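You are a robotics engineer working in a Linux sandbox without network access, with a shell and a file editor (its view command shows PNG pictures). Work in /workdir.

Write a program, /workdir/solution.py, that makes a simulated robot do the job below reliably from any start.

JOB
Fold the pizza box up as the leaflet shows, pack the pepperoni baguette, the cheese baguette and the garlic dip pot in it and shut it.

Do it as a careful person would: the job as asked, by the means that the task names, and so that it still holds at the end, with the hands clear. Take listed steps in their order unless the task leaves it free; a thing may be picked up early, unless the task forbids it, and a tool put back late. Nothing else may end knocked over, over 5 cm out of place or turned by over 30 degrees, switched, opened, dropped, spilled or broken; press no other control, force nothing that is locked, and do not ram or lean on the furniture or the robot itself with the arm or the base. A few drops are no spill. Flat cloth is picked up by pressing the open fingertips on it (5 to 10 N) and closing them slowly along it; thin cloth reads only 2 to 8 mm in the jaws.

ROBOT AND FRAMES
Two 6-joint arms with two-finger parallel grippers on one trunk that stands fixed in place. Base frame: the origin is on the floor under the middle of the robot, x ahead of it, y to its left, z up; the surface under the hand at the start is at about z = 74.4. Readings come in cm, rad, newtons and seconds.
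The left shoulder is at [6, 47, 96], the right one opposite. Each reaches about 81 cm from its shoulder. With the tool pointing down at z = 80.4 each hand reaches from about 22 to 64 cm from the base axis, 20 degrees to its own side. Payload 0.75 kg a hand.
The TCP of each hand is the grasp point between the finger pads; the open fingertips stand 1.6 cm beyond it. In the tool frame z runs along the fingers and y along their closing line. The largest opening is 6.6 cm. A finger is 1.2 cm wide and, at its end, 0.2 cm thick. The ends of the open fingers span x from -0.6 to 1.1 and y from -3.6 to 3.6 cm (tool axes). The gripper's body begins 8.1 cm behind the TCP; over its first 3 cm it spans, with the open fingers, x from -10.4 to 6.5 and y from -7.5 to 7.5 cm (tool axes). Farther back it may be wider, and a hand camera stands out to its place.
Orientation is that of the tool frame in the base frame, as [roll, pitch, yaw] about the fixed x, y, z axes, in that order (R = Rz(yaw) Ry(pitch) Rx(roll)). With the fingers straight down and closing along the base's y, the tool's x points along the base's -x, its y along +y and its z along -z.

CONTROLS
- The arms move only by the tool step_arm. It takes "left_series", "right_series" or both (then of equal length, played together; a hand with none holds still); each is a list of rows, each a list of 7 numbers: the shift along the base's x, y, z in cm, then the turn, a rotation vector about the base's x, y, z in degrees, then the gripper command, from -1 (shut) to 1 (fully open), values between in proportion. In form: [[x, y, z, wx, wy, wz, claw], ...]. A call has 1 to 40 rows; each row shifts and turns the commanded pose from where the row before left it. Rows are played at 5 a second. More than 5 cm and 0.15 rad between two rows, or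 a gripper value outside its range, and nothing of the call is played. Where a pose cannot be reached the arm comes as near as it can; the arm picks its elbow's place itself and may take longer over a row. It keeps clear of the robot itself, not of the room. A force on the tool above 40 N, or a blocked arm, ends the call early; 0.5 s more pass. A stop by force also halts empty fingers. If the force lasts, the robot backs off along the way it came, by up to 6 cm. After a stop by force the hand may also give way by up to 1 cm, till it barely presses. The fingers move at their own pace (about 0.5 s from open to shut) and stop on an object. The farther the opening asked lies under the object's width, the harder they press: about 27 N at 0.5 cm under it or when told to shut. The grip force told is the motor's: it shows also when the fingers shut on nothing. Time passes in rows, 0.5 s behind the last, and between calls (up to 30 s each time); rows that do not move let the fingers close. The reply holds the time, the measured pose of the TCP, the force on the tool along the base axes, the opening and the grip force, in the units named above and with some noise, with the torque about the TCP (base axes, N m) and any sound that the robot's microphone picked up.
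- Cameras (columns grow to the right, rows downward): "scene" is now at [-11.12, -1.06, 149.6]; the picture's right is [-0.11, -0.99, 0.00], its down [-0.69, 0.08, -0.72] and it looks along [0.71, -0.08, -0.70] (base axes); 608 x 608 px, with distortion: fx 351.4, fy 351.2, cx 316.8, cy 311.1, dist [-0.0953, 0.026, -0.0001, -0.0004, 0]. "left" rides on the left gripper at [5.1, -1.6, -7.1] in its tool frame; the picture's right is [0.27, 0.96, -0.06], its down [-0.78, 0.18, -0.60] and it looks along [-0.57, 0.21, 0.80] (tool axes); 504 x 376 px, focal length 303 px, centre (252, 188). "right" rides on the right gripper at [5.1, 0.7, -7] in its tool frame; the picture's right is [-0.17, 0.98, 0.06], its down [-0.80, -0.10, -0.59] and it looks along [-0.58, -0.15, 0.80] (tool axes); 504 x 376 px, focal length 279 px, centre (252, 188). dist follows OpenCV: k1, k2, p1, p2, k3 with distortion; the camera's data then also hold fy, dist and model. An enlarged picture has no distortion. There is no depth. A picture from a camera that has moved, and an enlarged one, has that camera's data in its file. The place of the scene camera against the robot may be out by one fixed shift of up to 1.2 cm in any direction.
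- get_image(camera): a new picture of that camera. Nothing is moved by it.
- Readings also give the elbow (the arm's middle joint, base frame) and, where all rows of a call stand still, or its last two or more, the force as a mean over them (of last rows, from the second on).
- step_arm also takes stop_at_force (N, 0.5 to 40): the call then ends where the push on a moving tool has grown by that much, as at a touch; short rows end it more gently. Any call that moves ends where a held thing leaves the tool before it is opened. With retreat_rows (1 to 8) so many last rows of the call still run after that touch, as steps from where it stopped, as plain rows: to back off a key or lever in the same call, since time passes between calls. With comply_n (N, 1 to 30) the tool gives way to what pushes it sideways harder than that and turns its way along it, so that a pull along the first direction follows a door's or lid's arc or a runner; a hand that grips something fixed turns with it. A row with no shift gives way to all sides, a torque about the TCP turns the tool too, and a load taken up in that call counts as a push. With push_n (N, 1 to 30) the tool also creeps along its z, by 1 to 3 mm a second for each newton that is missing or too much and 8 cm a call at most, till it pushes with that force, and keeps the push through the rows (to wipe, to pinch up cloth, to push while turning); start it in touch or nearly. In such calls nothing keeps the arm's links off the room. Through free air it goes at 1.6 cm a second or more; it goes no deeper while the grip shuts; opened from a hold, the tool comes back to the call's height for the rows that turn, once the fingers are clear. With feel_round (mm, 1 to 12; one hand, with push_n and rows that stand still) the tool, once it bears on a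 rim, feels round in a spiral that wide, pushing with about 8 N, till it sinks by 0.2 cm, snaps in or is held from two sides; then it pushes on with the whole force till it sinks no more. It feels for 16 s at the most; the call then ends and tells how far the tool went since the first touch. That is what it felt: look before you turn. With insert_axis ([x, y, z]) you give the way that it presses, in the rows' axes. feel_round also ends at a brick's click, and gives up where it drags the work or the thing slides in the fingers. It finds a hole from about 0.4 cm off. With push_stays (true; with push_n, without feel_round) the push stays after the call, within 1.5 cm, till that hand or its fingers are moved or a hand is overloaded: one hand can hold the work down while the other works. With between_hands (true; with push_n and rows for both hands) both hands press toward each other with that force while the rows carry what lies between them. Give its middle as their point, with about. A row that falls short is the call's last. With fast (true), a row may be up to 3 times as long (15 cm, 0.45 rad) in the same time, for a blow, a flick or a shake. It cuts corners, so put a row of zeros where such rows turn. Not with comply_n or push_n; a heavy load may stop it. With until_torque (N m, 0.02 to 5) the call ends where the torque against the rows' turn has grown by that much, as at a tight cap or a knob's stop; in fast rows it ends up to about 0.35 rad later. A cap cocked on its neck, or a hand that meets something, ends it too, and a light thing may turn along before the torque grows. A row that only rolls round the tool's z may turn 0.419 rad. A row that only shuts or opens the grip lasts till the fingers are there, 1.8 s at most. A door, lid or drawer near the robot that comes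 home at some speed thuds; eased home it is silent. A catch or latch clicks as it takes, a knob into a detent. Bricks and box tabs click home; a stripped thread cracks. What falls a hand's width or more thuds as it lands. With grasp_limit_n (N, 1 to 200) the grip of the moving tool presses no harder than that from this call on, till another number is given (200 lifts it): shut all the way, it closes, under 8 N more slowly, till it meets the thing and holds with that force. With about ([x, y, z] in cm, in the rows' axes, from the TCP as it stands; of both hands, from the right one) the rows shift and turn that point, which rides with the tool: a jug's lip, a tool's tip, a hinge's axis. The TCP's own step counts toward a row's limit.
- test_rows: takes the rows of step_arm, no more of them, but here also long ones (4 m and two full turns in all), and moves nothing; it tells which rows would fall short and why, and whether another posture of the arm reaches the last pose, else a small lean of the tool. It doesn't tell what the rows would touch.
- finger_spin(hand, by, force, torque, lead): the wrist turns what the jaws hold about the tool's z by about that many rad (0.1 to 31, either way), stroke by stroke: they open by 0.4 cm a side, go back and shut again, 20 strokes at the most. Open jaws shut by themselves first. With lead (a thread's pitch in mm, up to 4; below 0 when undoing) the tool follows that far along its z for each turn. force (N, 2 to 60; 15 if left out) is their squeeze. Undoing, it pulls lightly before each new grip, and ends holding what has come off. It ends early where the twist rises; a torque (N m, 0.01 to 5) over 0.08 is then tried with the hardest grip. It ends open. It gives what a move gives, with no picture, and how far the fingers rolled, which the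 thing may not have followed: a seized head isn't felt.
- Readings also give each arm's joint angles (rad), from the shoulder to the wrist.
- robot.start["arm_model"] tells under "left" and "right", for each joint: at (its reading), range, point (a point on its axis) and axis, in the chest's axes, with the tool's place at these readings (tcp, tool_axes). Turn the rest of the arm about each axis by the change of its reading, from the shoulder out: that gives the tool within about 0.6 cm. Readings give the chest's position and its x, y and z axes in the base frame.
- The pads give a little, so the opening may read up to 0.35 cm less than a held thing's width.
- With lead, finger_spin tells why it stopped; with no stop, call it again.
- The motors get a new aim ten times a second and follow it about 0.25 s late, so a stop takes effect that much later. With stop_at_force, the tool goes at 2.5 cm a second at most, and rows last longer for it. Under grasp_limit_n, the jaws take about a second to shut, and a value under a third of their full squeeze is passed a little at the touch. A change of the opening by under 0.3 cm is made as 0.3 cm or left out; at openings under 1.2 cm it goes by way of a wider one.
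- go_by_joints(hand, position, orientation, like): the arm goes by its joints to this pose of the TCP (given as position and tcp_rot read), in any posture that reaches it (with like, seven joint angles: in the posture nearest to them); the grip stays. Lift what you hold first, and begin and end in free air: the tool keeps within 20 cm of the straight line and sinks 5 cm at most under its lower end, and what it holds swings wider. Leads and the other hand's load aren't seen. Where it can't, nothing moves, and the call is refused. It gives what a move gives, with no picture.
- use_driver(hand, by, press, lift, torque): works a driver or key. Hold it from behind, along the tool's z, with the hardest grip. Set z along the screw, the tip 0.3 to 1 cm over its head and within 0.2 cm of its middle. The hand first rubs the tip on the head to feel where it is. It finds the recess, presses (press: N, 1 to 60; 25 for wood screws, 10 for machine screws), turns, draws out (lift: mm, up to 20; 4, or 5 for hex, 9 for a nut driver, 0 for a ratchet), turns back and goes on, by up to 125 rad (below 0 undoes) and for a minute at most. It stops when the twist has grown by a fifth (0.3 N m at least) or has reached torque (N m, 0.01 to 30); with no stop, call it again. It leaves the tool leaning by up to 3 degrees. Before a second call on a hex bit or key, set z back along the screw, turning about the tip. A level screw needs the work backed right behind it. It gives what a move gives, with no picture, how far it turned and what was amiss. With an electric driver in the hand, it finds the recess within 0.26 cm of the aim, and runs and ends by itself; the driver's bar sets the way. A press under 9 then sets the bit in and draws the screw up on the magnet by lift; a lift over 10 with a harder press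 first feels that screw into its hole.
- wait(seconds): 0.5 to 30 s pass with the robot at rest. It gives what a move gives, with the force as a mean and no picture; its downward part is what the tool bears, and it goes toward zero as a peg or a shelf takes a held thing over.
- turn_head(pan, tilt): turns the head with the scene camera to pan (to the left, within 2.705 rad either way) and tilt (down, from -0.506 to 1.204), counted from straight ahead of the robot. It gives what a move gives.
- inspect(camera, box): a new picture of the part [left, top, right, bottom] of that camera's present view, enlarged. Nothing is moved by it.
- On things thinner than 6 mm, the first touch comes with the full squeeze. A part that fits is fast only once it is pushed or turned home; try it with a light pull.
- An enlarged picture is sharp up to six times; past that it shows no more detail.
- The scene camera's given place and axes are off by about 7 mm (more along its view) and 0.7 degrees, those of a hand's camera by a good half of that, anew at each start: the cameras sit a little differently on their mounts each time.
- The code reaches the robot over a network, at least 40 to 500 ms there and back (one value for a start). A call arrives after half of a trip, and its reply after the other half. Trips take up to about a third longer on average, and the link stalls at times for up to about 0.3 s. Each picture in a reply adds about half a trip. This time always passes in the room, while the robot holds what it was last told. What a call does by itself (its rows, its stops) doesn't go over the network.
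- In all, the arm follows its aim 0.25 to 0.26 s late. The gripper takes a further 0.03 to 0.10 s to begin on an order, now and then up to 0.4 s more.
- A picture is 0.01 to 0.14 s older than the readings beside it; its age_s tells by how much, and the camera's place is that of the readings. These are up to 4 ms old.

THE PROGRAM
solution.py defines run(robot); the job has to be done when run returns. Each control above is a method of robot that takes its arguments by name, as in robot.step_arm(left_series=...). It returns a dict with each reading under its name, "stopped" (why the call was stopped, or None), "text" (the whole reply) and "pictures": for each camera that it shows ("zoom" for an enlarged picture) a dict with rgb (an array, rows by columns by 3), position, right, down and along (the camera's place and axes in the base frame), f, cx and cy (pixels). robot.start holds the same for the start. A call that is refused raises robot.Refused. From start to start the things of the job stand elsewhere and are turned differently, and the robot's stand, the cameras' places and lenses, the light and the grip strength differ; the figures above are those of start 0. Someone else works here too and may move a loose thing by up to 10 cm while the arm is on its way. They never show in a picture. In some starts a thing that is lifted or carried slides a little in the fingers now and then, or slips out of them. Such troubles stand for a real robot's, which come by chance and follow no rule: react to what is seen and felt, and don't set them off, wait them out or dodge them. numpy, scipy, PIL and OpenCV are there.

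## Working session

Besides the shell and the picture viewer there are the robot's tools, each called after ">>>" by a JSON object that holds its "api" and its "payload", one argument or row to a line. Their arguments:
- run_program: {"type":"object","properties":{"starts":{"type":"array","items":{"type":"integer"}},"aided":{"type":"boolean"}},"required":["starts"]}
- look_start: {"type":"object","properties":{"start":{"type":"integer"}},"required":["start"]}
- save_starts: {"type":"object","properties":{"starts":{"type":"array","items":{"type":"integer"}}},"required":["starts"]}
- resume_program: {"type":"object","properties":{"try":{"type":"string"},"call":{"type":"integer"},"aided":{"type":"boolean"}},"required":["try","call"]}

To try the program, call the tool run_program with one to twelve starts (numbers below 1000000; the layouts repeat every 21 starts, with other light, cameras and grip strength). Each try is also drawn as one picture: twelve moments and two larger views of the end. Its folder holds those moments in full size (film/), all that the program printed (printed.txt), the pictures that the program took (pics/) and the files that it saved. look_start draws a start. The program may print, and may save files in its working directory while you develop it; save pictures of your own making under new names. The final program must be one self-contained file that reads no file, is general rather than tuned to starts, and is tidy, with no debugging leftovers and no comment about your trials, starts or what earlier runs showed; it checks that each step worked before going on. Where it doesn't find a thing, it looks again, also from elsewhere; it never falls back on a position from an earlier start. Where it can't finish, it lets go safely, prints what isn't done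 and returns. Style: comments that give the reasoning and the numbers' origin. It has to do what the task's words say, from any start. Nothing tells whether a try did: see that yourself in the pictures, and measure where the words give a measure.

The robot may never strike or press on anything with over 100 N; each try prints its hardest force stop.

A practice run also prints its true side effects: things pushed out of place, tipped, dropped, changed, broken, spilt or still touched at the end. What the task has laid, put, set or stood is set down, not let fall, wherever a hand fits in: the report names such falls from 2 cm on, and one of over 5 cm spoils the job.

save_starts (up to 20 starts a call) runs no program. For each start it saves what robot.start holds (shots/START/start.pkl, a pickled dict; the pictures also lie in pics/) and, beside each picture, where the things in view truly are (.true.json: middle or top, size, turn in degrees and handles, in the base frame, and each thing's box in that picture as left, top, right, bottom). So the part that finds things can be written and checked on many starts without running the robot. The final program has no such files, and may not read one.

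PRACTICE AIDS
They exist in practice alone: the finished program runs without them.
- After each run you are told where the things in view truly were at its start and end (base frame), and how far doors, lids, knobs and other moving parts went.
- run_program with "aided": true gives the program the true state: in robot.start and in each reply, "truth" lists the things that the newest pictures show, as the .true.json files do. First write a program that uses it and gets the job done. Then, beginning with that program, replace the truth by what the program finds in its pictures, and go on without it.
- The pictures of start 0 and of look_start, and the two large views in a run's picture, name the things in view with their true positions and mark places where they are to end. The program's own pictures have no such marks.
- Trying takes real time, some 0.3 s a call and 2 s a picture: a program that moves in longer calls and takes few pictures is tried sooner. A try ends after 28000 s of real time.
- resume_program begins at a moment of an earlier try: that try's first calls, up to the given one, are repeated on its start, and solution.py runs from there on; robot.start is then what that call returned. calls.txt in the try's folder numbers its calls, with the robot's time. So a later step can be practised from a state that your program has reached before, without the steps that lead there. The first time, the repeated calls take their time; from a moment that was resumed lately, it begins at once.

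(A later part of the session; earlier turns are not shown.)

```bash
cd /workdir && cat src/d_rig.py src/d_setup.py
```

```text
# ------------------------------------------------- moving in the box's frame

# A pose of a hand in the box frame. `point` is the place of one fingertip (finger = -1 or 1
# along the attitude's y) or of their middle (0), `push` the force that the hand is to exert,
# and `shut` has the jaws squeeze while what they hold keeps them `width` apart.
Spot = namedtuple("Spot", "point attitude width finger push shut", defaults=(0, (0, 0, 0), False))

# Corners of the hand from its fingertips (tool axes): the finger rail, the bracket, the camera, the wrist.
HULL = np.array([(x, y, z) for z in (-9.6, -12.6)
                 for x, y in ((2, 7.5), (2, -7.5), (-2, 7.5), (-2, -7.5), (2, 0), (-6, 0), (-10.6, 2), (-10.6, -2))]
                + [(6.3, 2.5, -8), (6.3, -2.5, -8), (0, 0, -17), (0, 0, -21.5)])
# The robot's deck ends at x = 17.7 and z = 83.3; its own guard wants 3.5 cm more.
DECK_X, DECK_Z = 21.2, 86.8
DOWN = np.diag([-1.0, 1.0, -1.0])


def jaws_x(lean=0.0, yaw=0.0, tilt=0.0):
    """Jaws closing along the box's x; with lean > 0 the fingers point toward the lid's end."""
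    return turn(Z, yaw) @ turn(Y, tilt) @ turn(X, lean) @ np.array([Y, X, -Z]).T


def jaws_y(lean=0.0, tilt=0.0):
    """Jaws closing along the box's y; with tilt < 0 the fingers point away from the robot."""
    return turn(X, lean) @ turn(Y, tilt) @ DOWN


def between(lower, upper, push=(0, 0, 0)):
    """The spot that has a fingertip at each of two points, the second nearer to the lid's end."""
    _, y, z = np.subtract(upper, lower)
    return Spot(np.asarray(lower, float), jaws_y(np.degrees(np.arctan2(z, y))), np.hypot(y, z), -1, push)


class Rig:
    """The robot, with what it has found out about its arms, its camera and the box."""

    def __init__(self, robot):
        self.robot = robot
        self.arms = [Arm(hand) for hand in HANDS]
        self.box = self.overview = self.table = None
        self.engaged = []               # the hands at the box, in the order of their coming
        self.camera_tilt = np.eye(3)    # turns the scene camera's given axes to its true ones
        self.untouched = False          # no hand has gone to the box since the last look at it
        self.clicks = 0
        self.take(robot.start)
        for arm in self.arms:
            arm.relax()

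    @property
    def front(self):
        """The arm at the end of the front wall."""
        return self.arms[self.box.lid_side > 0]

    @property
    def rear(self):
        """The arm at the end of the lid."""
        return self.arms[self.box.lid_side < 0]

    def fold(self, crease):
        return self.box.angles[crease]

    def take(self, reply):
        for arm in self.arms:
            arm.read(reply)
        self.clicks += str(reply.get("heard")).count("click")
        return reply

    def wait(self, seconds):
        self.take(self.robot.wait(seconds=seconds))

    def play(self, *paths, **options):
        """Play the paths together; tell whether they ran to their end."""
        series = {path.arm.name + "_series": path.arm.rows(path.samples) for path in paths}
        count = max(map(len, series.values()))
        for rows in series.values():
            rows += [[0.0] * 6 + rows[-1][6:]] * (count - len(rows))
        for first in range(0, count, 40):
            reply = self.take(self.robot.step_arm(
                **{name: rows[first:first + 40] for name, rows in series.items()}, **options))
            if reply["stopped"] or any("out of reach" in key for key in reply):
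                for arm in self.arms:
                    push = arm.push
                    if arm.name + "_series" in series:
                        arm.relax()
                    elif reply["stopped"] and push.any():
                        # A stop takes the force off the holding hand as well.
                        arm.relax()
                        self.play(Path(arm).to(push=push, rows=3))
                return False
        return True

    def pose(self, spot, flip):
        """A spot as a sample of a path in the room."""
        tip = self.box.place(spot.point - spot.finger * spot.width / 2 * spot.attitude[:, 1])
        axes = self.box.basis @ spot.attitude * (flip, flip * self.box.lid_side, 1)
        return tip, axes, 0.0 if spot.shut else spot.width, self.box.basis @ spot.push

    def spot(self, arm, finger=0):
        """Where the hand is aimed now, with the opening that it has."""
        attitude = self.box.basis.T @ arm.aim[1] * (arm.flip, arm.flip * self.box.lid_side, 1)
        return Spot(self.box.local(arm.aim[0]) + finger * arm.opening / 2 * attitude[:, 1], attitude,
                    arm.opening, finger, arm.push @ self.box.basis, arm.width == 0)

    def miss(self, arm, spot):
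        """How far the hand is from a spot."""
        return np.linalg.norm(arm.pose()[0] - self.pose(spot, arm.flip)[0])

    def strain(self, arm, tip, axes, floor=1.7, walls=None):
        """By about how many cm a pose overstretches the arm or brings the hand too near to something."""
        q, hull = arm.joints(tip, axes), tip + HULL @ axes.T
        ground = self.box.origin[2]
        if walls is not None:
            ground = np.where(cdist(hull[:, :2], walls[:, :2]) < 2.5, walls[:, 2], ground).max(1)
        other_tip, other_axes = self.arms[arm is self.arms[0]].pose()
        stretch = np.linalg.norm(hull[-1] - arm.errors[6:9] - SHOULDER[arm.name])
        return np.maximum([
            # As the arm straightens, its joints' friction reads as ever more force and sets off stops.
            0.05 * (stretch - 54), stretch - 58.5, 20 * (q[1] - 1.18),
            # With the hand in line with the forearm, the wrist would have to spin.
            10 * (0.35 - q[4]), 10 * (q[4] - 2.1), 10 * (abs(q[3]) - 2.9), 10 * (abs(q[5]) - 2.75),
            np.minimum(DECK_X + arm.errors[6] - hull[:, 0], DECK_Z + arm.errors[8] - hull[:, 2]).max(),
            (ground + floor - hull[:, 2]).max(),
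            3.7 - cdist(hull, other_tip + HULL @ other_axes.T).min()], 0).sum()

    def choose(self, arm, way, *choices, flips=(1, -1), walls=None):
        """The arguments, one of each list of choices (best first), for which the arm can follow way(*arguments)."""
        best = np.inf, None, None
        for ranks in sorted(product(*(range(len(options)) for options in choices)), key=sum):
            if 0.2 * sum(ranks) >= best[0]:
                break
            arguments = [options[rank] for options, rank in zip(choices, ranks)]
            for flip in flips:
                poses = [self.pose(spot, flip)[:2] for spot in way(*arguments)]
                # Other things being equal, the bracket stays off the far side, where the leaflet stands.
                farthest = max(self.box.local(tip + HULL @ axes.T)[:, 0].max() for tip, axes in poses)
                cost = (3 * max(self.strain(arm, *pose, walls=walls) for pose in poses) + 0.2 * sum(ranks)
                        + 0.02 * np.clip(farthest - 15, 0, 10) + 0.01 * abs(arm.joints(*poses[0])[5]))
                if cost < best[0]:
                    best = cost, arguments, flip
        arm.flip = best[2]
        return best[1]

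    def go(self, arm, *spots, step=0.8, rows=1, fresh=True, **options):
        """Go through the spots; if fresh, from where the hand is measured to be, which makes up for its lag."""
        if fresh:
            arm.carry_on()
        path = Path(arm)
        for spot in spots:
            path.to(*self.pose(spot, arm.flip), step=step, rows=rows)
        return self.play(path, **options)

    def settle(self, arm, spot, within=0.25):
        """Go to a spot, and correct until the hand is there."""
        for _ in range(3):
            if not self.go(arm, spot, step=0.6) or self.miss(arm, spot) < within:
                break
        if self.miss(arm, spot) > within + 0.7:
            raise Retry(f"the {arm.name} hand does not get to its place")

    def travel(self, arm, tip, axes, width, height):
        """Rise to a height over the table, and swing over to above a pose."""
        level = self.box.origin[2] + height
        arm.relax()
        path = Path(arm)
        if path.tip[2] < level:
            path.to([*path.tip[:2], level])
        self.play(path.swing(np.array([*tip[:2], max(level, tip[2])]), axes, width))

    def approach(self, arm, spot, height=11.0):
        """Come down on a spot from above."""
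        tip, axes, width, _ = self.pose(spot, arm.flip)
        self.travel(arm, tip, axes, width, height)
        if self.untouched and fit_box(self.close_up(), self.box, (3,))[0] < 0.4:
            raise Retry("the box is no longer where it was seen")
        self.untouched = False
        self.engaged += [arm] * (arm not in self.engaged)
        self.go(arm, spot, step=1.5)
        if self.miss(arm, spot) > 1.2:
            raise Retry(f"the {arm.name} hand does not get to its place")

    def bear_down(self, arm, push):
        """With the fingers resting lightly on something, press on it."""
        arm.relax()
        self.play(Path(arm).to(push=self.box.basis @ push, rows=2))

    def hold(self, arm, x, y, leans, width=4.0, push=(0, 0, -15)):
        """Press the card on the table. The hand leans back toward its own arm, out of the other's way."""
        own = 1 if arm is self.front else -1

        def way(lean, yaw):
            return [Spot((x, y, z), jaws_x(own * lean, -own * yaw), width) for z in (2, 0.6)]

        above, on = way(*self.choose(arm, way, leans, (0, 10, 20, 30)))
        self.approach(arm, above)
        self.go(arm, on, on._replace(push=(0, 0, -6)), step=0.5, rows=2)
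        self.bear_down(arm, push)

    def pinch(self, arm, spot, thickness=CARD):
        """Shut the jaws at a spot and make sure that they hold card; the pads give by about 0.1 cm."""
        self.settle(arm, spot)
        self.go(arm, spot._replace(shut=True), rows=4)
        if not 0.08 < arm.opening < thickness + 0.4:
            raise Retry(f"the {arm.name} hand has not got the card")

    def withdraw(self, arm, width=None, back=0.0, up=7.0):
        """Take the force off, open, and draw back along the fingers and upward."""
        arm.relax()
        path = Path(arm).to(width=width, rows=3)
        self.play(path.to(path.tip - back * path.axes[:, 2] + up * Z, step=1.5), grasp_limit_n=200)
        self.engaged = [other for other in self.engaged if other is not arm]

    def park(self):
        """Let go, and take the hands out to the sides, where they hide nothing from the scene camera."""
        for arm in self.engaged[::-1]:
            self.withdraw(arm, width=min(arm.opening + 2, OPEN) if arm.width == 0 else None, back=1, up=6)
        level = np.vstack(self.box.corners())[:, 2].max() + 6 if self.box else 0
        paths = []
        for arm, s in zip(self.arms, (1, -1)):
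            rest = np.array([28, s * 58, 99])
            arm.relax()
            path = Path(arm)
            if np.linalg.norm(path.tip - rest) > 5:
                paths.append(path.to([*path.tip[:2], max(path.tip[2], level, 87)]).swing(rest, DOWN))
        if paths:
            self.play(*paths)

    def picture(self, camera):
        picture = Picture(self.robot.get_image(camera=camera)["pictures"][camera])
        return picture.seen_from(picture.position, self.camera_tilt @ picture.axes) if camera == "scene" else picture

    def close_up(self, margin=16):
        """An enlarged picture of the box, with room round it for any panel that may still lie flat."""
        flat = Box(self.box.origin, self.box.yaw, self.box.lid_side)
        return self.enlarged(np.vstack(self.box.corners() + flat.corners()), margin)

    def enlarged(self, points, margin=0):
        pixels = self.overview.project(points)
        corners = np.clip([pixels.min(0) - margin, pixels.max(0) + margin], 0, self.overview.light.shape[::-1])
        picture = Picture(self.robot.inspect(camera="scene", box=corners.astype(int).ravel().tolist())["pictures"]["zoom"])
        return picture.seen_from(picture.position, self.camera_tilt @ picture.axes)

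    def expect(self, angles):
        self.box = self.box.moved(angles=angles)

    def survey(self, *groups):
        """Measure where the box lies. Each group maps creases to the folds that they may have."""
        for attempt in range(3):
            picture, box = self.close_up(16 + 50 * attempt), self.box
            if attempt:
                box = search(picture, box, range(-24 * attempt, 24 * attempt + 1, 2), 14)
            box = fit_box(picture, box, (14, 7, 4))[1]
            for group in groups:
                box = likeliest(picture, [box.moved(angles=zip(group, folds)) for folds in product(*group.values())])
            fit, box = fit_box(picture, box, (6, 3, 3))
            if fit > 0.6:
                self.box, self.untouched = box, True
                return
        raise Failed("the box cannot be made out")

    def step_back(self, *groups):
        """Take the hands away and see what has come of their work."""
        self.park()
        self.survey(*(() if self.untouched else groups))

    def make_room_for(self, *moves):
        """Drag the box to where the moves can be made, unless they go nearly as well where it lies."""
        for _ in range(3):
            self.table = Table(self.picture("scene"), self.box)
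            goal = best_place(self, moves)
            if goal is self.box:
                return
            self.attempt(partial(drag_box, goal=goal))

    def attempt(self, move, *groups):
        try:
            move(self)
        except Retry as trouble:
            print(f"Letting go and looking again: {trouble}.")
        self.step_back(*groups)

    def perform(self, move, *groups):
        self.make_room_for(move)
        self.attempt(move, *groups)

    def until(self, crease, least, move, *groups, tries=4, before=None):
        """Repeat a move till the crease is seen to rest at `least` degrees or more."""
        for _ in range(tries):
            if self.fold(crease) >= least:
                return
            if before:
                before(self)
            self.perform(move, *groups)
        if self.fold(crease) < least:
            raise Failed(f"the {crease} stays at {self.fold(crease):.0f} degrees")


# ---------------------------------------------------------------- setting up

# A hand's camera from the fingertips, and its line of sight (tool axes), near enough for aiming it.
CAMERA, GAZE = np.array([4.9, 0, -8.6]), unit([-0.58, 0, 0.8])


def look_for_blank(rig):
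    """Find the blank, and by it the table's height and the true tilt of the scene camera."""
    rig.park()
    for pan, tilt in ((0, 0.95), (0.3, 0.85), (-0.3, 0.85)):
        rig.take(rig.robot.turn_head(pan=pan, tilt=tilt))
        rig.overview = rig.picture("scene")
        fit, rig.box = find_blank(rig.overview)
        if fit > 0.5:
            fit, rig.box, camera_tilt = fit_blank(rig.close_up(), rig.box, (15, 8, 4, 3, 3))
            if fit > 0.6:
                rig.camera_tilt = camera_tilt
                return
    raise Failed("the flat box is not to be seen")


def viewpoint(rig, arm, attitude, height):
    """The spot from which the hand's camera has most of the blank's outline in view, near edges counting more."""
    outline = rig.box.rim()[0][RIM_CUT]

    def worth(spot):
        tip, axes = rig.pose(spot, arm.flip)[:2]
        rays = (outline - tip) @ axes - CAMERA
        distances = np.linalg.norm(rays, axis=1)
        # The camera sees about 35 degrees to each side.
        return ((rays @ GAZE > 0.82 * distances) / distances).sum() - 10 * rig.strain(arm, tip, axes, floor=7)

    return max((Spot((x, y, height), attitude, OPEN) for x in range(-15, 7, 3) for y in range(-27, 46, 3)), key=worth)


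def calibrate_arm(rig, arm, shots):
    """Measure where an arm truly is, in the attitudes that it will work in; the pictures add to `shots`."""
    own = 1 if arm is rig.front else -1
    for _ in range(3):
        box, new = rig.box, []
        for jaws, lean, arm.flip, height in (
                (jaws_y, 5, -1, 15), (jaws_y, 45, -1, 10), (jaws_x, 45, own, 14), (jaws_x, 15, own, 9),
                (jaws_y, 45, 1, 14), (jaws_y, 0, 1, 9), (jaws_x, 20, -own, 12)):
            rig.travel(arm, *rig.pose(viewpoint(rig, arm, jaws(own * lean), height), arm.flip)[:3], height)
            rig.wait(0.5)
            new.append((rig.picture(arm.name), arm.q, box))
        rig.step_back()
        # The pictures are worthless if someone has moved the blank meanwhile.
        if abs(rig.box.rim()[0] - box.rim()[0]).max() < 0.8:
            shots += new
            arm.errors, fit = calibrate(arm.name, shots)
            if fit > 0.5:
                return
    raise Failed(f"the {arm.name} hand's camera does not make out the box")


def set_up(rig):
    """Find the blank, measure the arms against it, and bring it to where both of them reach."""
    look_for_blank(rig)
    shots = {arm: [] for arm in rig.arms}
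    for arm in rig.arms:
        calibrate_arm(rig, arm, shots[arm])
    found = rig.box
    rig.make_room_for(raise_ear, crease_near_side)
    if abs(rig.box.rim()[0] - found.rim()[0]).max() > 8:
        for arm in rig.arms:
            calibrate_arm(rig, arm, shots[arm])


# ----------------------------------------------------------- placing the box
#
# The shoulders are 94 cm apart and the deck is in the way below them, so each move
# can be made only within a hand's breadth of some place, and not all at the same one.

class Rehearsal(Rig):
    """Goes through a move in thought, and keeps the worst that the hands would meet (cm)."""

    def __init__(self, rig, box, move):
        vars(self).update(vars(rig), arms=[copy.copy(arm) for arm in rig.arms], box=box, engaged=[], untouched=False)
        self.worst = dict.fromkeys(self.arms, 0.0)
        with suppress(Retry):
            move(self)

    def play(self, *paths, **options):
        for path in paths:
            arm, (tip, axes, width, push) = path.arm, path.samples[-1]
            arm.q, arm.aim, arm.width, arm.opening, arm.push = arm.joints(tip, axes), (tip, axes), width, max(width, CARD), push
            hand = np.vstack([tip + np.outer((-0.5, 0.5), width * axes[:, 1]), tip + HULL @ axes.T])
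            # The tray and the pot are less than 3 cm high.
            low = hand[:, 2] < self.box.origin[2] + 3.5
            room, inside = self.table.at(hand)
            pressing = push[2] < -5 and tip[2] < self.box.origin[2] + 1
            self.worst[arm] = max(self.worst[arm], self.strain(arm, tip, axes) + np.max(1.5 - room[low], initial=0)
                                  + pressing * max(1.2 - inside[:2].min(), 0))
        return True

    def go(self, arm, *spots, **options):
        return all(self.play(Path(arm).to(*self.pose(spot, arm.flip), step=99)) for spot in spots)

    def miss(self, arm, spot):
        return 0

    def travel(self, *where):
        pass

    def wait(self, seconds):
        pass


def best_place(rig, moves):
    """The place for the box at which the hands reach best, press on the table, and touch no other thing."""
    here = rig.box
    outline = here.rim()[0][RIM_CUT][::3]
    rim = here.local(outline)

    def drawbacks(box):
        # Most moves go well at (42, -11), square to the robot. A drag has to be worth its while.
        off = (box.origin[0] - 42) / 7, (box.origin[1] * box.lid_side + 11) / 18, box.yaw / 20
        room = rig.table.at(np.linspace(outline, box.place(rim), 8))[0].reshape(8, -1).min(1)
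        return (np.sum(np.square(off)) + 0.8 * (box is not here) + 0.5 * max(3 - room[-1], 0) ** 2
                + 5 * max(min(room[0], 1) - room.min(), 0) + max(7 - rig.table.at(box.origin)[1][0], 0))

    places = [Box((x, y * here.lid_side, here.origin[2]), yaw, here.lid_side, here.angles)
              for x in np.arange(37.5, 49, 1.5) for y in range(-23, 8, 2) for yaw in range(-16, 17, 4)]
    best = np.inf, here
    for cost, box in [(drawbacks(here), here)] + sorted(((drawbacks(box), box) for box in places), key=lambda pair: pair[0]):
        for move in moves:
            if cost < best[0]:
                cost += 3 * sum(Rehearsal(rig, box, move).worst.values())
        if cost < best[0]:
            best = cost, box
    return best[1]


def drag_box(rig, goal):
    """Take the box along under the fingertips, which grip the card better than the table does."""
    start = rig.box
    if rig.fold("front wall") > 80:
        pinch_front_wall(rig)
    else:
        rig.hold(rig.front, 0, -5, (20, 30, 40), width=3, push=-8 * Z)
    rig.hold(rig.rear, 0, 13, (25, 35, 45), width=3, push=-8 * Z)
    held = [(arm, rig.spot(arm)) for arm in rig.arms]
    # In legs of 3 cm, each from the height that the hand has then, so that no force builds up.
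    legs = int(max(np.linalg.norm(goal.place(spot.point) - start.place(spot.point)) for _, spot in held) / 3) + 1
    for share in np.linspace(0, 1, legs + 1)[1:]:
        rig.box, paths = start.moved(share * (goal.origin - start.origin), share * (goal.yaw - start.yaw)), []
        for arm, spot in held:
            arm.relax()
            tip, axes, width, push = rig.pose(spot, arm.flip)
            tip[2] = arm.aim[0][2]
            # The table's friction takes half of the pressing force.
            paths.append(Path(arm).to(push=push - push[2] / 2 * unit(tip - arm.aim[0])).to(tip, axes, width, rows=5))
        rig.play(*paths)
```

```bash
cd /workdir && cat src/e_fold.py
```

```text
# ------------------------------------------------------------------- folding
#
# A crease springs back to half the angle that it was bent to, or to 0.6 of it
# when it is held for some seconds. So every panel is bent well past upright.
# No fingertip gets under card that lies flat. So each crease is broken first:
# one hand presses the panel on the table while the other tips the rest of the
# box up. The panel then hovers, and a finger can push it on from below.

HANDLE = "far front ear"


def raise_ear(rig):
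    """Bend the first edge up: an ear, whose short crease is the weakest."""
    arm = rig.front

    def way(tilt):
        return [Spot((12.1, y, z), jaws_y(lean, tilt=tilt), OPEN, -1) for y, z, lean in ((-16.6, 2, 6), (-16.6, 0.1, 6), (-15.5, 4, -36))]

    # The outer finger stands on the table, 0.35 cm off the ear's end.
    tilt, = rig.choose(arm, way, (0, -7, -14, -21))
    above, on, _ = way(tilt)
    rig.approach(arm, above)
    rig.go(arm, on, on._replace(push=-4 * Z), step=0.5, rows=2)
    rig.bear_down(arm, -14 * Z)
    # Level the hand till the inner finger takes the load: 14 N moved by 6.6 cm make 0.9 N m.
    outer, moments = rig.spot(arm, -1), []
    for lean in np.arange(5.3, -3, -0.7):
        rig.go(arm, outer._replace(attitude=jaws_y(lean, tilt=tilt)), fresh=False)
        moments.append(arm.moment @ rig.box.basis[:, 0])
        if abs(moments[-1] - moments[0]) > 0.6:
            break
    # 8 N against the ear's end carry it along by friction, and are too few to buckle it.
    rig.play(Path(arm).to(width=0).to(rows=3), grasp_limit_n=8)
    inner = rig.spot(arm, 1)
    rig.go(arm, *(inner._replace(attitude=jaws_y(lean - angle, tilt=tilt)) for angle in range(3, 37, 3)), fresh=False)
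    carried = arm.opening > 4.5
    rig.go(arm, *(inner._replace(attitude=jaws_y(lean - angle, tilt=tilt)) for angle in (31, 26, 21)), fresh=False)
    rig.play(Path(arm).to(width=OPEN), grasp_limit_n=200)
    rig.withdraw(arm, back=3, up=2)
    if not carried:
        raise Retry("the ear slid off the finger")


def tip_up(rig, lifter, presser, crease, outward, degrees, follow):
    """Tip the pinched box up about the crease of the pressed panel; the hand turns by a share of that."""
    held, pivot, axis = rig.spot(lifter), on_card(crease, outward), np.cross(Z, outward)

    def arc(first, last, count):
        return [held._replace(point=pivot + turn(axis, angle) @ (held.point - pivot),
                              attitude=turn(axis, follow * angle) @ held.attitude)
                for angle in np.linspace(first, last, count + 1)[1:]]

    if rig.go(lifter, *arc(0, degrees, 13)):
        rig.wait(4)
    reached = min(range(degrees + 1), key=lambda angle: rig.miss(lifter, *arc(0, angle, 1)))
    # The presser leaves half way down, or it would flatten the new crease again.
    rig.go(lifter, *arc(reached, reached / 2, 5))
    rig.withdraw(presser, up=9)
    rig.go(lifter, *arc(reached / 2, 0.5, 6))
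    rig.withdraw(lifter, width=4, back=6, up=2)


def pinch_side(rig, arm, s, y, leans, z=2.0, flips=(1, -1)):
    """Take a standing side wall between the fingers."""
    own, fold = 1 if arm is rig.front else -1, rig.fold(f"{WHICH[s]} side")

    def way(lean):
        return [Spot(on_card((s * SIDE_X, y), s * X, (fold, r)), jaws_x(own * lean), 3.5) for r in (WALL + 1, z)]

    above, on = way(*rig.choose(arm, way, leans, flips=flips))
    rig.approach(arm, above)
    rig.pinch(arm, on)


def crease_near_side(rig):
    """Break the near side's crease, lifting the blank by the ear that has been bent up."""
    arm = rig.front
    rig.hold(rig.rear, -11.7, 3, (25, 32, 40), width=0)

    def way():
        under = [Spot((12.2, y, z), jaws_y(45), 5, -1) for y, z in ((-17.3, 1.2), (-16.8, 0.55), (-15.4, 0.55), (-14.3, 1.2))]
        return under + [Spot(on_card((12.2, -EAR_Y), -Y, (fold, r)), jaws_y(90 - fold), 1.5) for fold, r in ((48, 3), (50, 1.5))]

    first, *under, astride, root = way(*rig.choose(arm, way))
    rig.approach(arm, first)
    for spot in under:
        rig.settle(arm, spot)
    rig.go(arm, astride, rows=5)
    rig.pinch(arm, root)
    tip_up(rig, arm, rig.rear, (-SIDE_X, 0), -X, 50, follow=0.8)


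def flatten_ear(rig):
    """A bent ear would prop its side on the front wall."""
    rig.hold(rig.front, 12.2, -14.5, (25, 32, 40), width=0, push=-6 * Z)
    rig.wait(15)


def crease_far_side(rig):
    """Break the far side's crease, lifting the box by the near side."""
    rig.hold(rig.front, 11.7, -6, (20, 28, 36, 44), width=0)
    pinch_side(rig, rig.rear, NEAR, 7, (40, 34, 46))
    tip_up(rig, rig.rear, rig.front, (SIDE_X, 0), X, 50, follow=0.6)


def push_over(rig, arm, crease, length, last, leans, seconds):
    """Push a hovering side or wing up and over with the inside of one finger, and hold it there."""
    s, own, r = np.sign(crease[0]), 1 if arm is rig.front else -1, length - 0.9

    def at(angle, radius, width, push=0.0, drop=0.0, lean=None):
        point = on_card(crease, s * X, (angle, radius)) - drop * Z
        return Spot(point, jaws_x(own * (lean or chosen)), width, s, -push * s * X)

    chosen, = rig.choose(arm, lambda lean: [at(7, length + 1, OPEN, lean=lean), at(last, r, 3, lean=lean)], leans)
    rig.approach(arm, at(13, length + 1, OPEN))
    rig.settle(arm, at(0, length - 0.2, OPEN, drop=-0.65))
    # The edge rides up the pad, 1 cm above the fingertip, till the fingertip meets the face.
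    rig.go(arm, *(at(angle, length, OPEN, push=5, drop=1.05) for angle in range(27, 57, 7)), at(90, r - 0.3, 4, push=6), step=0.5)
    for _ in range(7):
        arm.carry_on()
        x, _, z = rig.spot(arm, s).point - on_card(crease, s * X)
        angle = np.degrees(np.arctan2(z, s * x))
        aim = min(angle + 20, last)
        if angle > last - 5 or not rig.go(arm, at(aim, r, 3, push=7 * np.sin(np.radians(aim))), rows=3):
            break
    rig.wait(seconds)
    arm.relax()
    rig.go(arm, *(at(angle, r, 4) for angle in (115, 90, 70)), step=1, fresh=False)
    rig.withdraw(arm, up=6)


def fold_side(rig, s):
    """At 140 degrees the side's ears meet the end walls."""
    rig.hold(rig.rear, 0, 4, (40, 45), width=5)
    push_over(rig, rig.front, (s * SIDE_X, -5.5), WALL, 138, (20, 28, 36, 44), seconds=30)


def fold_sides(rig):
    handle = {HANDLE: range(0, 40, 2)}
    # At 8 degrees the ear's end is 0.8 cm off the table, which lets a fingertip in.
    rig.until("near side", 12, crease_near_side, {"near side": range(0, 40, 2)}, handle,
              before=lambda rig: rig.until(HANDLE, 8, raise_ear, handle, tries=8))
    rig.until("near side", 74, partial(fold_side, s=NEAR), {"near side": range(12, 100, 2)})
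    if rig.fold(HANDLE) > 10:
        rig.perform(flatten_ear, handle)
    # From the camera the far side has much the same outline at 20 degrees as at 60; the move tells which it is.
    rig.until("far side", 12, crease_far_side, {"far side": range(0, 40, 2)}, {"near side": range(50, 100, 2)})
    rig.until("far side", 74, partial(fold_side, s=FAR), {"far side": range(44, 100, 2)})
    rig.until("near side", 70, partial(fold_side, s=NEAR), {"near side": range(44, 100, 2)})


def fold_ear(rig, s, end, name):
    """Sweep an ear round into the box, and squeeze it flat against its side; it springs back to square."""
    arm, holder = (rig.front, rig.rear)[::-end]
    rig.hold(holder, 0, -3.5 * end, (35, 40, 45))

    def spots(places, finger, lean, yaw, tilt):
        """Places are counted from the ear's crease: inward, along the side, up; then comes the opening."""
        attitude = jaws_x(-end * lean, s * end * yaw, -s * tilt)
        return [Spot((s * (SIDE_X - u), end * (EAR_Y - v), z), attitude, width, s * finger) for u, v, z, width in places]

    if rig.fold(name) < 45:
        # The outer finger breaks the crease low down, where its push does not tip the side over.
        way = partial(spots, [(u, v, z, 5) for u, v, z in (
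            (-2.6, -4.6, 6), (-2.2, -4.6, 1.1), (0.5, -4.6, 1.1), (2.6, -3.6, 1.1), (3.9, -1.8, 1.1),
            (4.2, 0.3, 1.1), (3.8, 1.5, 1.1), (3.6, -3, 1.5), (3.6, -3, 7))], 1)
        above, beside, *sweep, back, up = way(*rig.choose(arm, way, (20, 30, 40), (0, 10, 20, 30), (0,)))
        rig.approach(arm, above)
        rig.settle(arm, beside, 0.5)
        rig.go(arm, *sweep[:2], step=0.7)
        rig.go(arm, *sweep[2:], step=0.7)
        arm.relax()
        rig.go(arm, back, up, step=1.5, fresh=False)
    # The inner finger takes over. The squeeze comes 0.5 cm inward, so that the side is not pulled open.
    way = partial(spots, [(1.8, -4.6, 7, 6), (1.8, -4.6, 2.4, 6), (3.2, -2, 2.4, 6), (3.4, 0.5, 2.4, 6),
                          (2.8, 2.5, 2.4, 5.6), (1.7, 3.6, 2.4, 3), (0.5, 3.8, 2.4, 0)], -1)
    above, beside, *sweep = way(*rig.choose(arm, way, (20, 30, 40, 45), (0, 10, 20), (0, 5, 10)))
    rig.approach(arm, above, height=7)
    rig.settle(arm, beside, 0.5)
    rig.go(arm, *sweep[:2])
    rig.go(arm, *sweep[2:], rows=3)
    rig.withdraw(arm, width=2.5, up=6)


def stand_side_up(rig, s):
    """Bring a side that has sagged back to upright."""
    rig.hold(rig.rear, 0, 4, (40, 45))
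    pinch_side(rig, rig.front, s, -4, (25, 33, 41), z=3)
    rig.go(rig.front, rig.spot(rig.front)._replace(point=on_card((s * SIDE_X, -4), s * X, (102, 3))), rows=4)


def fold_ears(rig):
    for (end, which), s in product(((-1, "front"), (1, "back")), (NEAR, FAR)):
        ear, side = f"{WHICH[s]} {which} ear", f"{WHICH[s]} side"
        rig.until(ear, 76, partial(fold_ear, s=s, end=end, name=ear), {ear: range(0, 116, 4), side: range(66, 98, 4)})
    for s, which in WHICH.items():
        if rig.fold(f"{which} side") < 80:
            rig.perform(partial(stand_side_up, s=s), {f"{which} side": range(66, 98, 2)})


def on_front(wall, strip, inner, r, off=0.0):
    """The point r along the inner wall, at these folds of the front wall, its top strip and the inner wall."""
    return on_card((0, -WALL_Y), -Y, (wall, WALL), (strip, STRIP), (inner, r), off=off)


def crease_front_wall(rig):
    rig.hold(rig.front, 0, -12.4, (30, 38), width=0)
    pinch_side(rig, rig.rear, NEAR, 1, (38, 32), z=3)
    tip_up(rig, rig.rear, rig.front, (0, -WALL_Y), -Y, 35, follow=0.5)


def crease_top_strip(rig):
    """Pinch the hovering front across its two upper creases and twist, which breaks the lower of them.

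    Pushing alone would only bend the front wall over the ears.
    """
    arm = rig.front
    rig.hold(rig.rear, 0, 3, (45,), push=(0, -3, -16))

    def astride(wall, strip, r=-STRIP - 0.45, width=1.3):
        return Spot(on_front(wall, strip, 0, r), jaws_y(90 - wall - strip), width)

    first, under = (Spot((0, y, z), jaws_y(35), 6, -1) for y, z in ((-22.3, 1.5), (-20, 0.8)))
    twist = [astride(*folds)._replace(push=-2 * Z, shut=True) for folds in ((42, 30), (38, 60), (25, 100))]
    rig.choose(arm, lambda: [first, astride(42, 0), twist[-1]])
    rig.approach(arm, first)
    rig.settle(arm, under, 0.4)
    rig.go(arm, *(Spot(on_front(wall, 0, 0, r), jaws_y(40), 4, -1) for wall, r in ((15, 3.7), (30, 3.3), (40, 3))),
           astride(42, 0, 2), step=0.6)
    rig.pinch(arm, astride(42, 0))
    for spot in twist:
        rig.go(arm, spot, step=0.4)
    rig.wait(30)
    rig.go(arm, astride(22, 58)._replace(shut=True), step=0.7)
    rig.withdraw(arm, width=3, back=7, up=0)


def roll_front_over(rig):
    """One finger stands the front wall up; the other rolls the inner wall over the ears, till its tabs click."""
    arm, clicks = rig.front, rig.clicks
    rig.hold(rig.rear, 0, 3, (45,), push=(0, -3, -16))

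    def backing(wall, push=0.0):
        return Spot(on_front(wall, 0, 0, -1.5, off=0.2), jaws_y(50), OPEN, -1, push * rising(-Y, wall + 90))

    def spanning(strip, inner):
        point, (_, y, z) = on_front(89, strip, inner, 3.7, off=0.2), backing(89).point
        return between((0, y - 0.05, min(z, point[2])), point, push=(0, 2.5 * (5 < inner < 40), -2))

    first, wall = Spot((0, -22, 6), jaws_y(50), OPEN, -1), rig.fold("front wall")
    rig.choose(arm, lambda: [first, backing(15), spanning(90, 72)])
    rig.approach(arm, first)
    rig.go(arm, first._replace(point=(0, -16, 1.3)))
    rig.settle(arm, backing(wall - 5), 0.4)
    rig.go(arm, *(backing(angle, push=5) for angle in np.linspace(wall, 80, 8)), step=0.6)
    rig.settle(arm, backing(89)._replace(width=4.9), 0.2)
    for folds in ((68, 0), (85, 3), (92, 15), (92, 30), (92, 45), (92, 60), (90, 72)):
        # The ears prop the inner wall for a while; when they give, the robot may take that for a lost grip and stop.
        for _ in range(3):
            if rig.go(arm, spanning(*folds), step=0.3, rows=4) and rig.miss(arm, spanning(*folds)) < 1:
                break
    # The tabs scrape on the base. Rocking the shut hand lifts them on to their slots, and presses them in.
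    for z, lean, push in 4 * ((1.3, 5, 0), (1.2, 10, 0), (1.05, 0, 6), (1.0, -6, 9)):
        rig.go(arm, Spot((0, -10.35, z), jaws_y(lean), 0, push=-push * Z), rows=4)
        if rig.clicks >= clicks + 2:
            break
    rig.withdraw(arm, width=3, up=8)


def fold_front(rig):
    rig.until("front wall", 7, crease_front_wall, {"front wall": range(0, 30)})
    rig.until("top strip", 40, crease_top_strip, {"front wall": range(0, 48, 4), "top strip": range(0, 88, 8)})
    # Unless the tabs hold it, the front wall springs back to about 50 degrees.
    rig.until("front wall", 82, roll_front_over,
              {"front wall": range(18, 91, 9), "top strip": (60, 81), "inner wall": (0, 20, 40, 60, 98)})
    rig.expect({"top strip": 82, "inner wall": 97, "near side": 89, "far side": 89})


def on_lid(wall, lid, r, off=0.0):
    """The point r along the lid, at these folds of the back wall and the lid."""
    return on_card((0, WALL_Y), Y, (wall, WALL), (lid, r), off=off)


def pinch_front_wall(rig):
    def way(tilt):
        return [Spot((0, -10.3, z), jaws_y(tilt=tilt), 3.5) for z in (6.5, 2.5)]

    above, on = way(*rig.choose(rig.front, way, (0, -10, -20)))
    rig.approach(rig.front, above)
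    rig.pinch(rig.front, on, thickness=3 * CARD)


def crease_lid(rig):
    rig.hold(rig.rear, 0, 17.5, (40,))
    pinch_front_wall(rig)
    tip_up(rig, rig.front, rig.rear, (0, LID_Y), Y, 40, follow=0.9)


def hover_lid(rig):
    """At 3.5 degrees the lid's end is over 1 cm off the table, which lets a fingertip in."""
    rig.until("lid", 3.5, crease_lid)


def fold_wing(rig, s):
    """Slip a finger under the wing's corner, press the lid down beside it, lift the corner, and push the wing over."""
    arm = rig.rear

    def way(lean):
        return [Spot((s * (WING_X + x), y, z), jaws_y(-lean), 5, 1, lift * Z)
                for x, y, z, lift in ((3.4, 36.5, 1.5, 0), (3.4, 32.3, 0.65, 0), (3.4, 32.3, 1.2, 0), (3.3, 32, 2.1, 7))]

    behind, under, carrying, lifted = way(*rig.choose(arm, way, (50, 45, 40)))
    rig.approach(arm, behind)
    rig.settle(arm, under)
    rig.go(arm, carrying, rows=2)
    rig.hold(rig.front, 2 * s, 26, (45,), width=3, push=-17 * Z)
    for _ in range(2):
        rig.go(arm, lifted, rows=3)
    rig.wait(4)
    arm.relax()
    rig.go(arm, behind, fresh=False)
    # This leaves the wing leaning in by a few degrees, so that it finds its way inside the side wall.
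    push_over(rig, arm, (s * WING_X, 30.5), WING, 155, (36,), seconds=5)


def fold_flap(rig):
    """Fold the flap so that it rests at about 70 degrees: its spring against the front wall keeps the box shut."""
    arm = rig.rear

    def pushing(angle, lean, push=6.5):
        return Spot(on_card((0, FLAP_Y), Y, (angle, 3.1)), jaws_y(-lean), 3, 1, push * rising(Y, angle + 90))

    first, under = (Spot((0, FLAP_Y + y, z), jaws_y(-50), 6, 1) for y, z in ((6, 1.5), (2.8, 0.65)))
    rig.choose(arm, lambda: [first, pushing(120, 25)])
    rig.approach(arm, first)
    rig.settle(arm, under)
    rig.hold(rig.front, 0, 25, (45,), width=3, push=(0, 3, -16))
    rig.go(arm, pushing(22, 45), pushing(43, 35), pushing(65, 25), pushing(90, 35), step=0.4)
    for angle in (105, 120):
        rig.go(arm, pushing(angle, 25), rows=3)
    rig.wait(5)
    arm.relax()
    rig.go(arm, *(pushing(angle, 25, 0) for angle in (100, 80, 50)), fresh=False)
    rig.withdraw(arm, back=3, up=4)


def fold_lid_edges(rig):
    for s in (FAR, NEAR):
        wing = f"{WHICH[s]} wing"
        rig.until(wing, 88, partial(fold_wing, s=s), {wing: [0, 15, *range(50, 112, 3)]}, before=hover_lid)
    rig.until("flap", 58, fold_flap, {"flap": range(0, 100, 4)}, before=hover_lid)
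    hover_lid(rig)
```

```bash
cd /workdir && cat src/f_pack.py
```

```text
# ------------------------------------------------------------------- packing

def look_for_food(rig, name):
    """Find a thing with the scene camera. Of the two baguettes, the redder has the pepperoni."""
    for reach in (None, 45, 24):
        if reach:
            # A parked hand may be hiding it.
            for arm, s in zip(rig.arms, (1, -1)):
                rig.travel(arm, np.array([reach, s * 68, 108]), DOWN, None, 0)
        thirds = [rig.enlarged(np.array(list(product((18, 82), (y, y + 50), rig.box.origin[2:])))) for y in (-75, -30, 15)]
        found = [food for food in sorted(find_food(thirds, rig.box, name), key=lambda food: food.centre[0])
                 if rig.table.at(rig.box.place((*food.centre, 0)))[1] > -2]
        if name == POT and found:
            return max(found, key=lambda food: food.colour)
        if len(found) >= 2:
            return (max if name == PEPPERONI else min)(found[:2], key=lambda food: food.colour)
    raise Failed(f"the {name} is not to be seen")


def put_in(rig, name, food, place, turned):
    """Pick a thing up with 4 N, well under the 7 that dent bread, and set it down at its place in the box."""
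    arm = rig.front if food.centre[1] < place[1] else rig.rear
    own, walls = 1 if arm is rig.front else -1, rig.box.rim()[0]
    # The fingertips go to 0.45 cm over the thing's foot; the tray's floor is 0.4 cm high.
    height = 0.75 if name == POT else 0.85

    def way(lean, put_yaw, grip_yaw):
        return [Spot((*food.centre, height), jaws_x(own * lean, food.yaw * (name != POT) + grip_yaw), OPEN),
                Spot((*place, 1.1 if name == POT else 0.8), jaws_x(own * lean, turned - own * put_yaw), food.width, shut=True)]

    yaws = ((0, 15, 30), (0, -30 * own, -60 * own, -90 * own)) if name == POT else ((0,), (0, 180))
    chosen = rig.choose(arm, way, (0, 10, 20, 30, 40), *yaws, walls=walls)
    # The hand's camera, from 26 cm, places the thing better, and tells if it has been moved meanwhile.
    tip, axes, *_ = rig.pose(way(*chosen)[0], arm.flip)
    offsets = [axes @ (CAMERA + 26 * GAZE) * share - 12 * Z * (1 - share) for share in (1, 0.75, 0.5)]
    rig.travel(arm, tip - min(offsets, key=lambda offset: rig.strain(arm, tip - offset, axes)), axes, OPEN, 10)
    picture = hand_view(rig.picture(arm.name), arm.name, arm.q, arm.errors)
    seen = [other for other in find_food([picture], rig.box, name) if np.linalg.norm(other.centre - food.centre) < 2.5]
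    if not seen:
        raise Retry(f"the {name} is no longer where it was seen")
    food = seen[0]._replace(yaw=food.yaw + (seen[0].yaw - food.yaw + 90) % 180 - 90)
    grip, put = way(*chosen)
    rig.approach(arm, grip._replace(point=grip.point + 3 * Z), height=8)
    rig.settle(arm, grip._replace(point=grip.point + 2.2 * Z), 0.15)
    rig.settle(arm, grip, 0.15)
    rig.play(Path(arm).to(width=0).to(rows=5), grasp_limit_n=4)
    # So gentle a grip may take seconds to get going, and shuts slowly.
    for _ in range(10):
        opening = arm.opening
        rig.wait(1)
        if opening < OPEN - 0.5 and abs(arm.opening - opening) < 0.05:
            break

    def still_held():
        if arm.opening < 2.5:
            raise Retry(f"the {name} is not in the fingers")

    still_held()
    # 6.8 cm take the thing's foot 1 cm over the walls.
    rig.go(arm, grip._replace(point=(*food.centre, 6.8), shut=True), step=1)
    still_held()
    rig.approach(arm, put._replace(point=(*place, 6.8)), height=6.8)
    still_held()
    rig.settle(arm, put, 0.15)
    rig.withdraw(arm, width=min(arm.opening + 1.2, OPEN), up=8)


def pack(rig):
    """The baguettes lie lengthwise, spread at one end to make room for the pot on the side that it comes from."""
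    end = np.sign(look_for_food(rig, POT).centre[1])
    rig.make_room_for(close_lid)
    for name, place, turned in ((PEPPERONI, (4.3, -1.6 * end), -8 * end), (CHEESE, (-4.3, -1.6 * end), 8 * end),
                                (POT, (0, 5.9 * end), 0)):
        for tries in range(7):
            food = look_for_food(rig, name)
            if np.linalg.norm(food.centre - place) < 1.8 and (name == POT or abs(food.yaw - turned) < 20):
                break
            if tries == 6:
                raise Failed(f"the {name} is not in its place")
            rig.attempt(partial(put_in, name=name, food=food, place=place, turned=turned))


# ------------------------------------------------------------------ shutting

def raise_lid(rig):
    """While the front hand holds the box by its near side, the rear one swings the lid up and over."""
    arm, wall, lid = rig.rear, rig.fold("back wall"), rig.fold("lid")
    # With its camera uppermost the holding hand stays clear of the near wing.
    pinch_side(rig, rig.front, NEAR, -3, (45,), z=2.9, flips=(1,))
    rig.bear_down(rig.front, -8 * Z)

    def behind(wall, lid, r, lean, width):
        return Spot(on_lid(wall, lid, r, off=0.3), jaws_y(-lean), width, 1)

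    swing = [behind(*row) for row in (
        (13, 10, 18.8, 55, OPEN), (25, 20, 18.3, 55, OPEN), (45, 30, 18.3, 65, OPEN), (65, 40, 18.3, 85, OPEN),
        (75, 32, 14, 85, 0), (90, 30, 13, 75, 0), (90, 40, 13, 65, 0)) if row[0] + row[1] > wall + lid]
    last = behind(90, 65, 12, 50, 0)
    if wall + lid < 20:
        first, under = (Spot((0, y, z), jaws_y(-50), OPEN, 1) for y, z in ((40, 1.5), (34.5, 0.65)))
    else:
        under = behind(wall, lid, 16, np.interp(wall + lid, (45, 105, 155), (55, 85, 50)), OPEN * (wall + lid < 80))
        first = under._replace(point=on_lid(wall, lid, LID + 3, off=3))
    rig.choose(arm, lambda: [first, under, *swing, last])
    rig.approach(arm, first, height=max(first.point[2] + 3, 11))
    rig.settle(arm, under)
    rig.expect({"back wall": 60, "lid": 35})
    for spot in swing:
        rig.go(arm, spot, step=1.5)
    # Once the creases have eased, the packed box is heavy enough to stay without the holding hand.
    rig.wait(10)
    rig.withdraw(rig.front, width=2.5, back=12, up=0)
    rig.go(arm, last, step=0.5)


def tuck_lid_in(rig):
    """The front hand straddles the lid's ridge, bends the flap in behind the front wall and presses the lid home."""
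    arm, backer, rest = rig.front, rig.rear, rig.fold("flap")

    def astride(lid, flap):
        lower = on_card((0, WALL_Y), Y, (90, WALL), (lid, LID), (flap, 2.6), off=0.2)
        # The flap's crease pushes back with 1 N for 8 degrees.
        return between(lower, on_lid(90, lid, 17.8, off=0.25), push=max(flap - rest, 0) / 8 * Y)

    def backing(lean, yaw):
        return [Spot((0, y, 3.8), jaws_x(-lean, yaw), 5) for y in (14, 11.3)]

    first = astride(65, rest - 15)
    home = [between((0, y, 5.8), on_lid(90, lid, 17.5, off=0.25), push=-2 * Z)
            for lid, y in ((82, -9.7), (85, -10), (88, -10.3), (91, -10.4))]
    rig.choose(arm, lambda: [first, astride(74, 106), home[-1]])
    rig.approach(arm, first._replace(point=first.point + 3 * Z), height=16)
    rig.settle(arm, astride(67, rest - 15), 0.4)
    # The rear hand moves down to keep the back wall upright.
    rig.withdraw(backer, back=5, up=1)
    beside, against = backing(*rig.choose(backer, backing, (45, 50), (0,)))
    rig.approach(backer, beside, height=12)
    rig.settle(backer, against, 0.15)
    for folds in ((72, rest), (73, 90), (74, 106), (77, 106), (79.5, 104)):
        rig.go(arm, astride(*folds), step=0.5, rows=3)
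    for spot in home:
        if not rig.go(arm, spot, step=0.5, rows=3):
            raise Retry("something keeps the lid from going down")
    rig.wait(30)
    rig.expect({"back wall": 88, "lid": 91, "flap": 89})
    rig.withdraw(arm, up=9)
    rig.withdraw(backer, back=5, up=3)


def close_lid(rig):
    raise_lid(rig)
    tuck_lid_in(rig)


def shut(rig):
    # A lid whose flap has not gone in springs back to 65 degrees or less.
    rig.until("lid", 84, close_lid, {"back wall": range(0, 91, 8), "lid": range(3, 92, 8)})


def run(robot):
    steps = [("setting up", set_up), ("folding the sides up", fold_sides), ("turning the ears in", fold_ears),
             ("rolling the front wall over", fold_front), ("folding the lid's wings and flap", fold_lid_edges),
             ("packing", pack), ("shutting the box", shut)]
    rig = Rig(robot)
    for number, (_, step) in enumerate(steps):
        try:
            step(rig)
        except (Failed, robot.Refused) as trouble:
            rig.park()
            print(f"Stopped: {trouble}. Not done: {', '.join(name for name, _ in steps[number:])}.")
            return
    print("The box is folded, packed and shut.")
```

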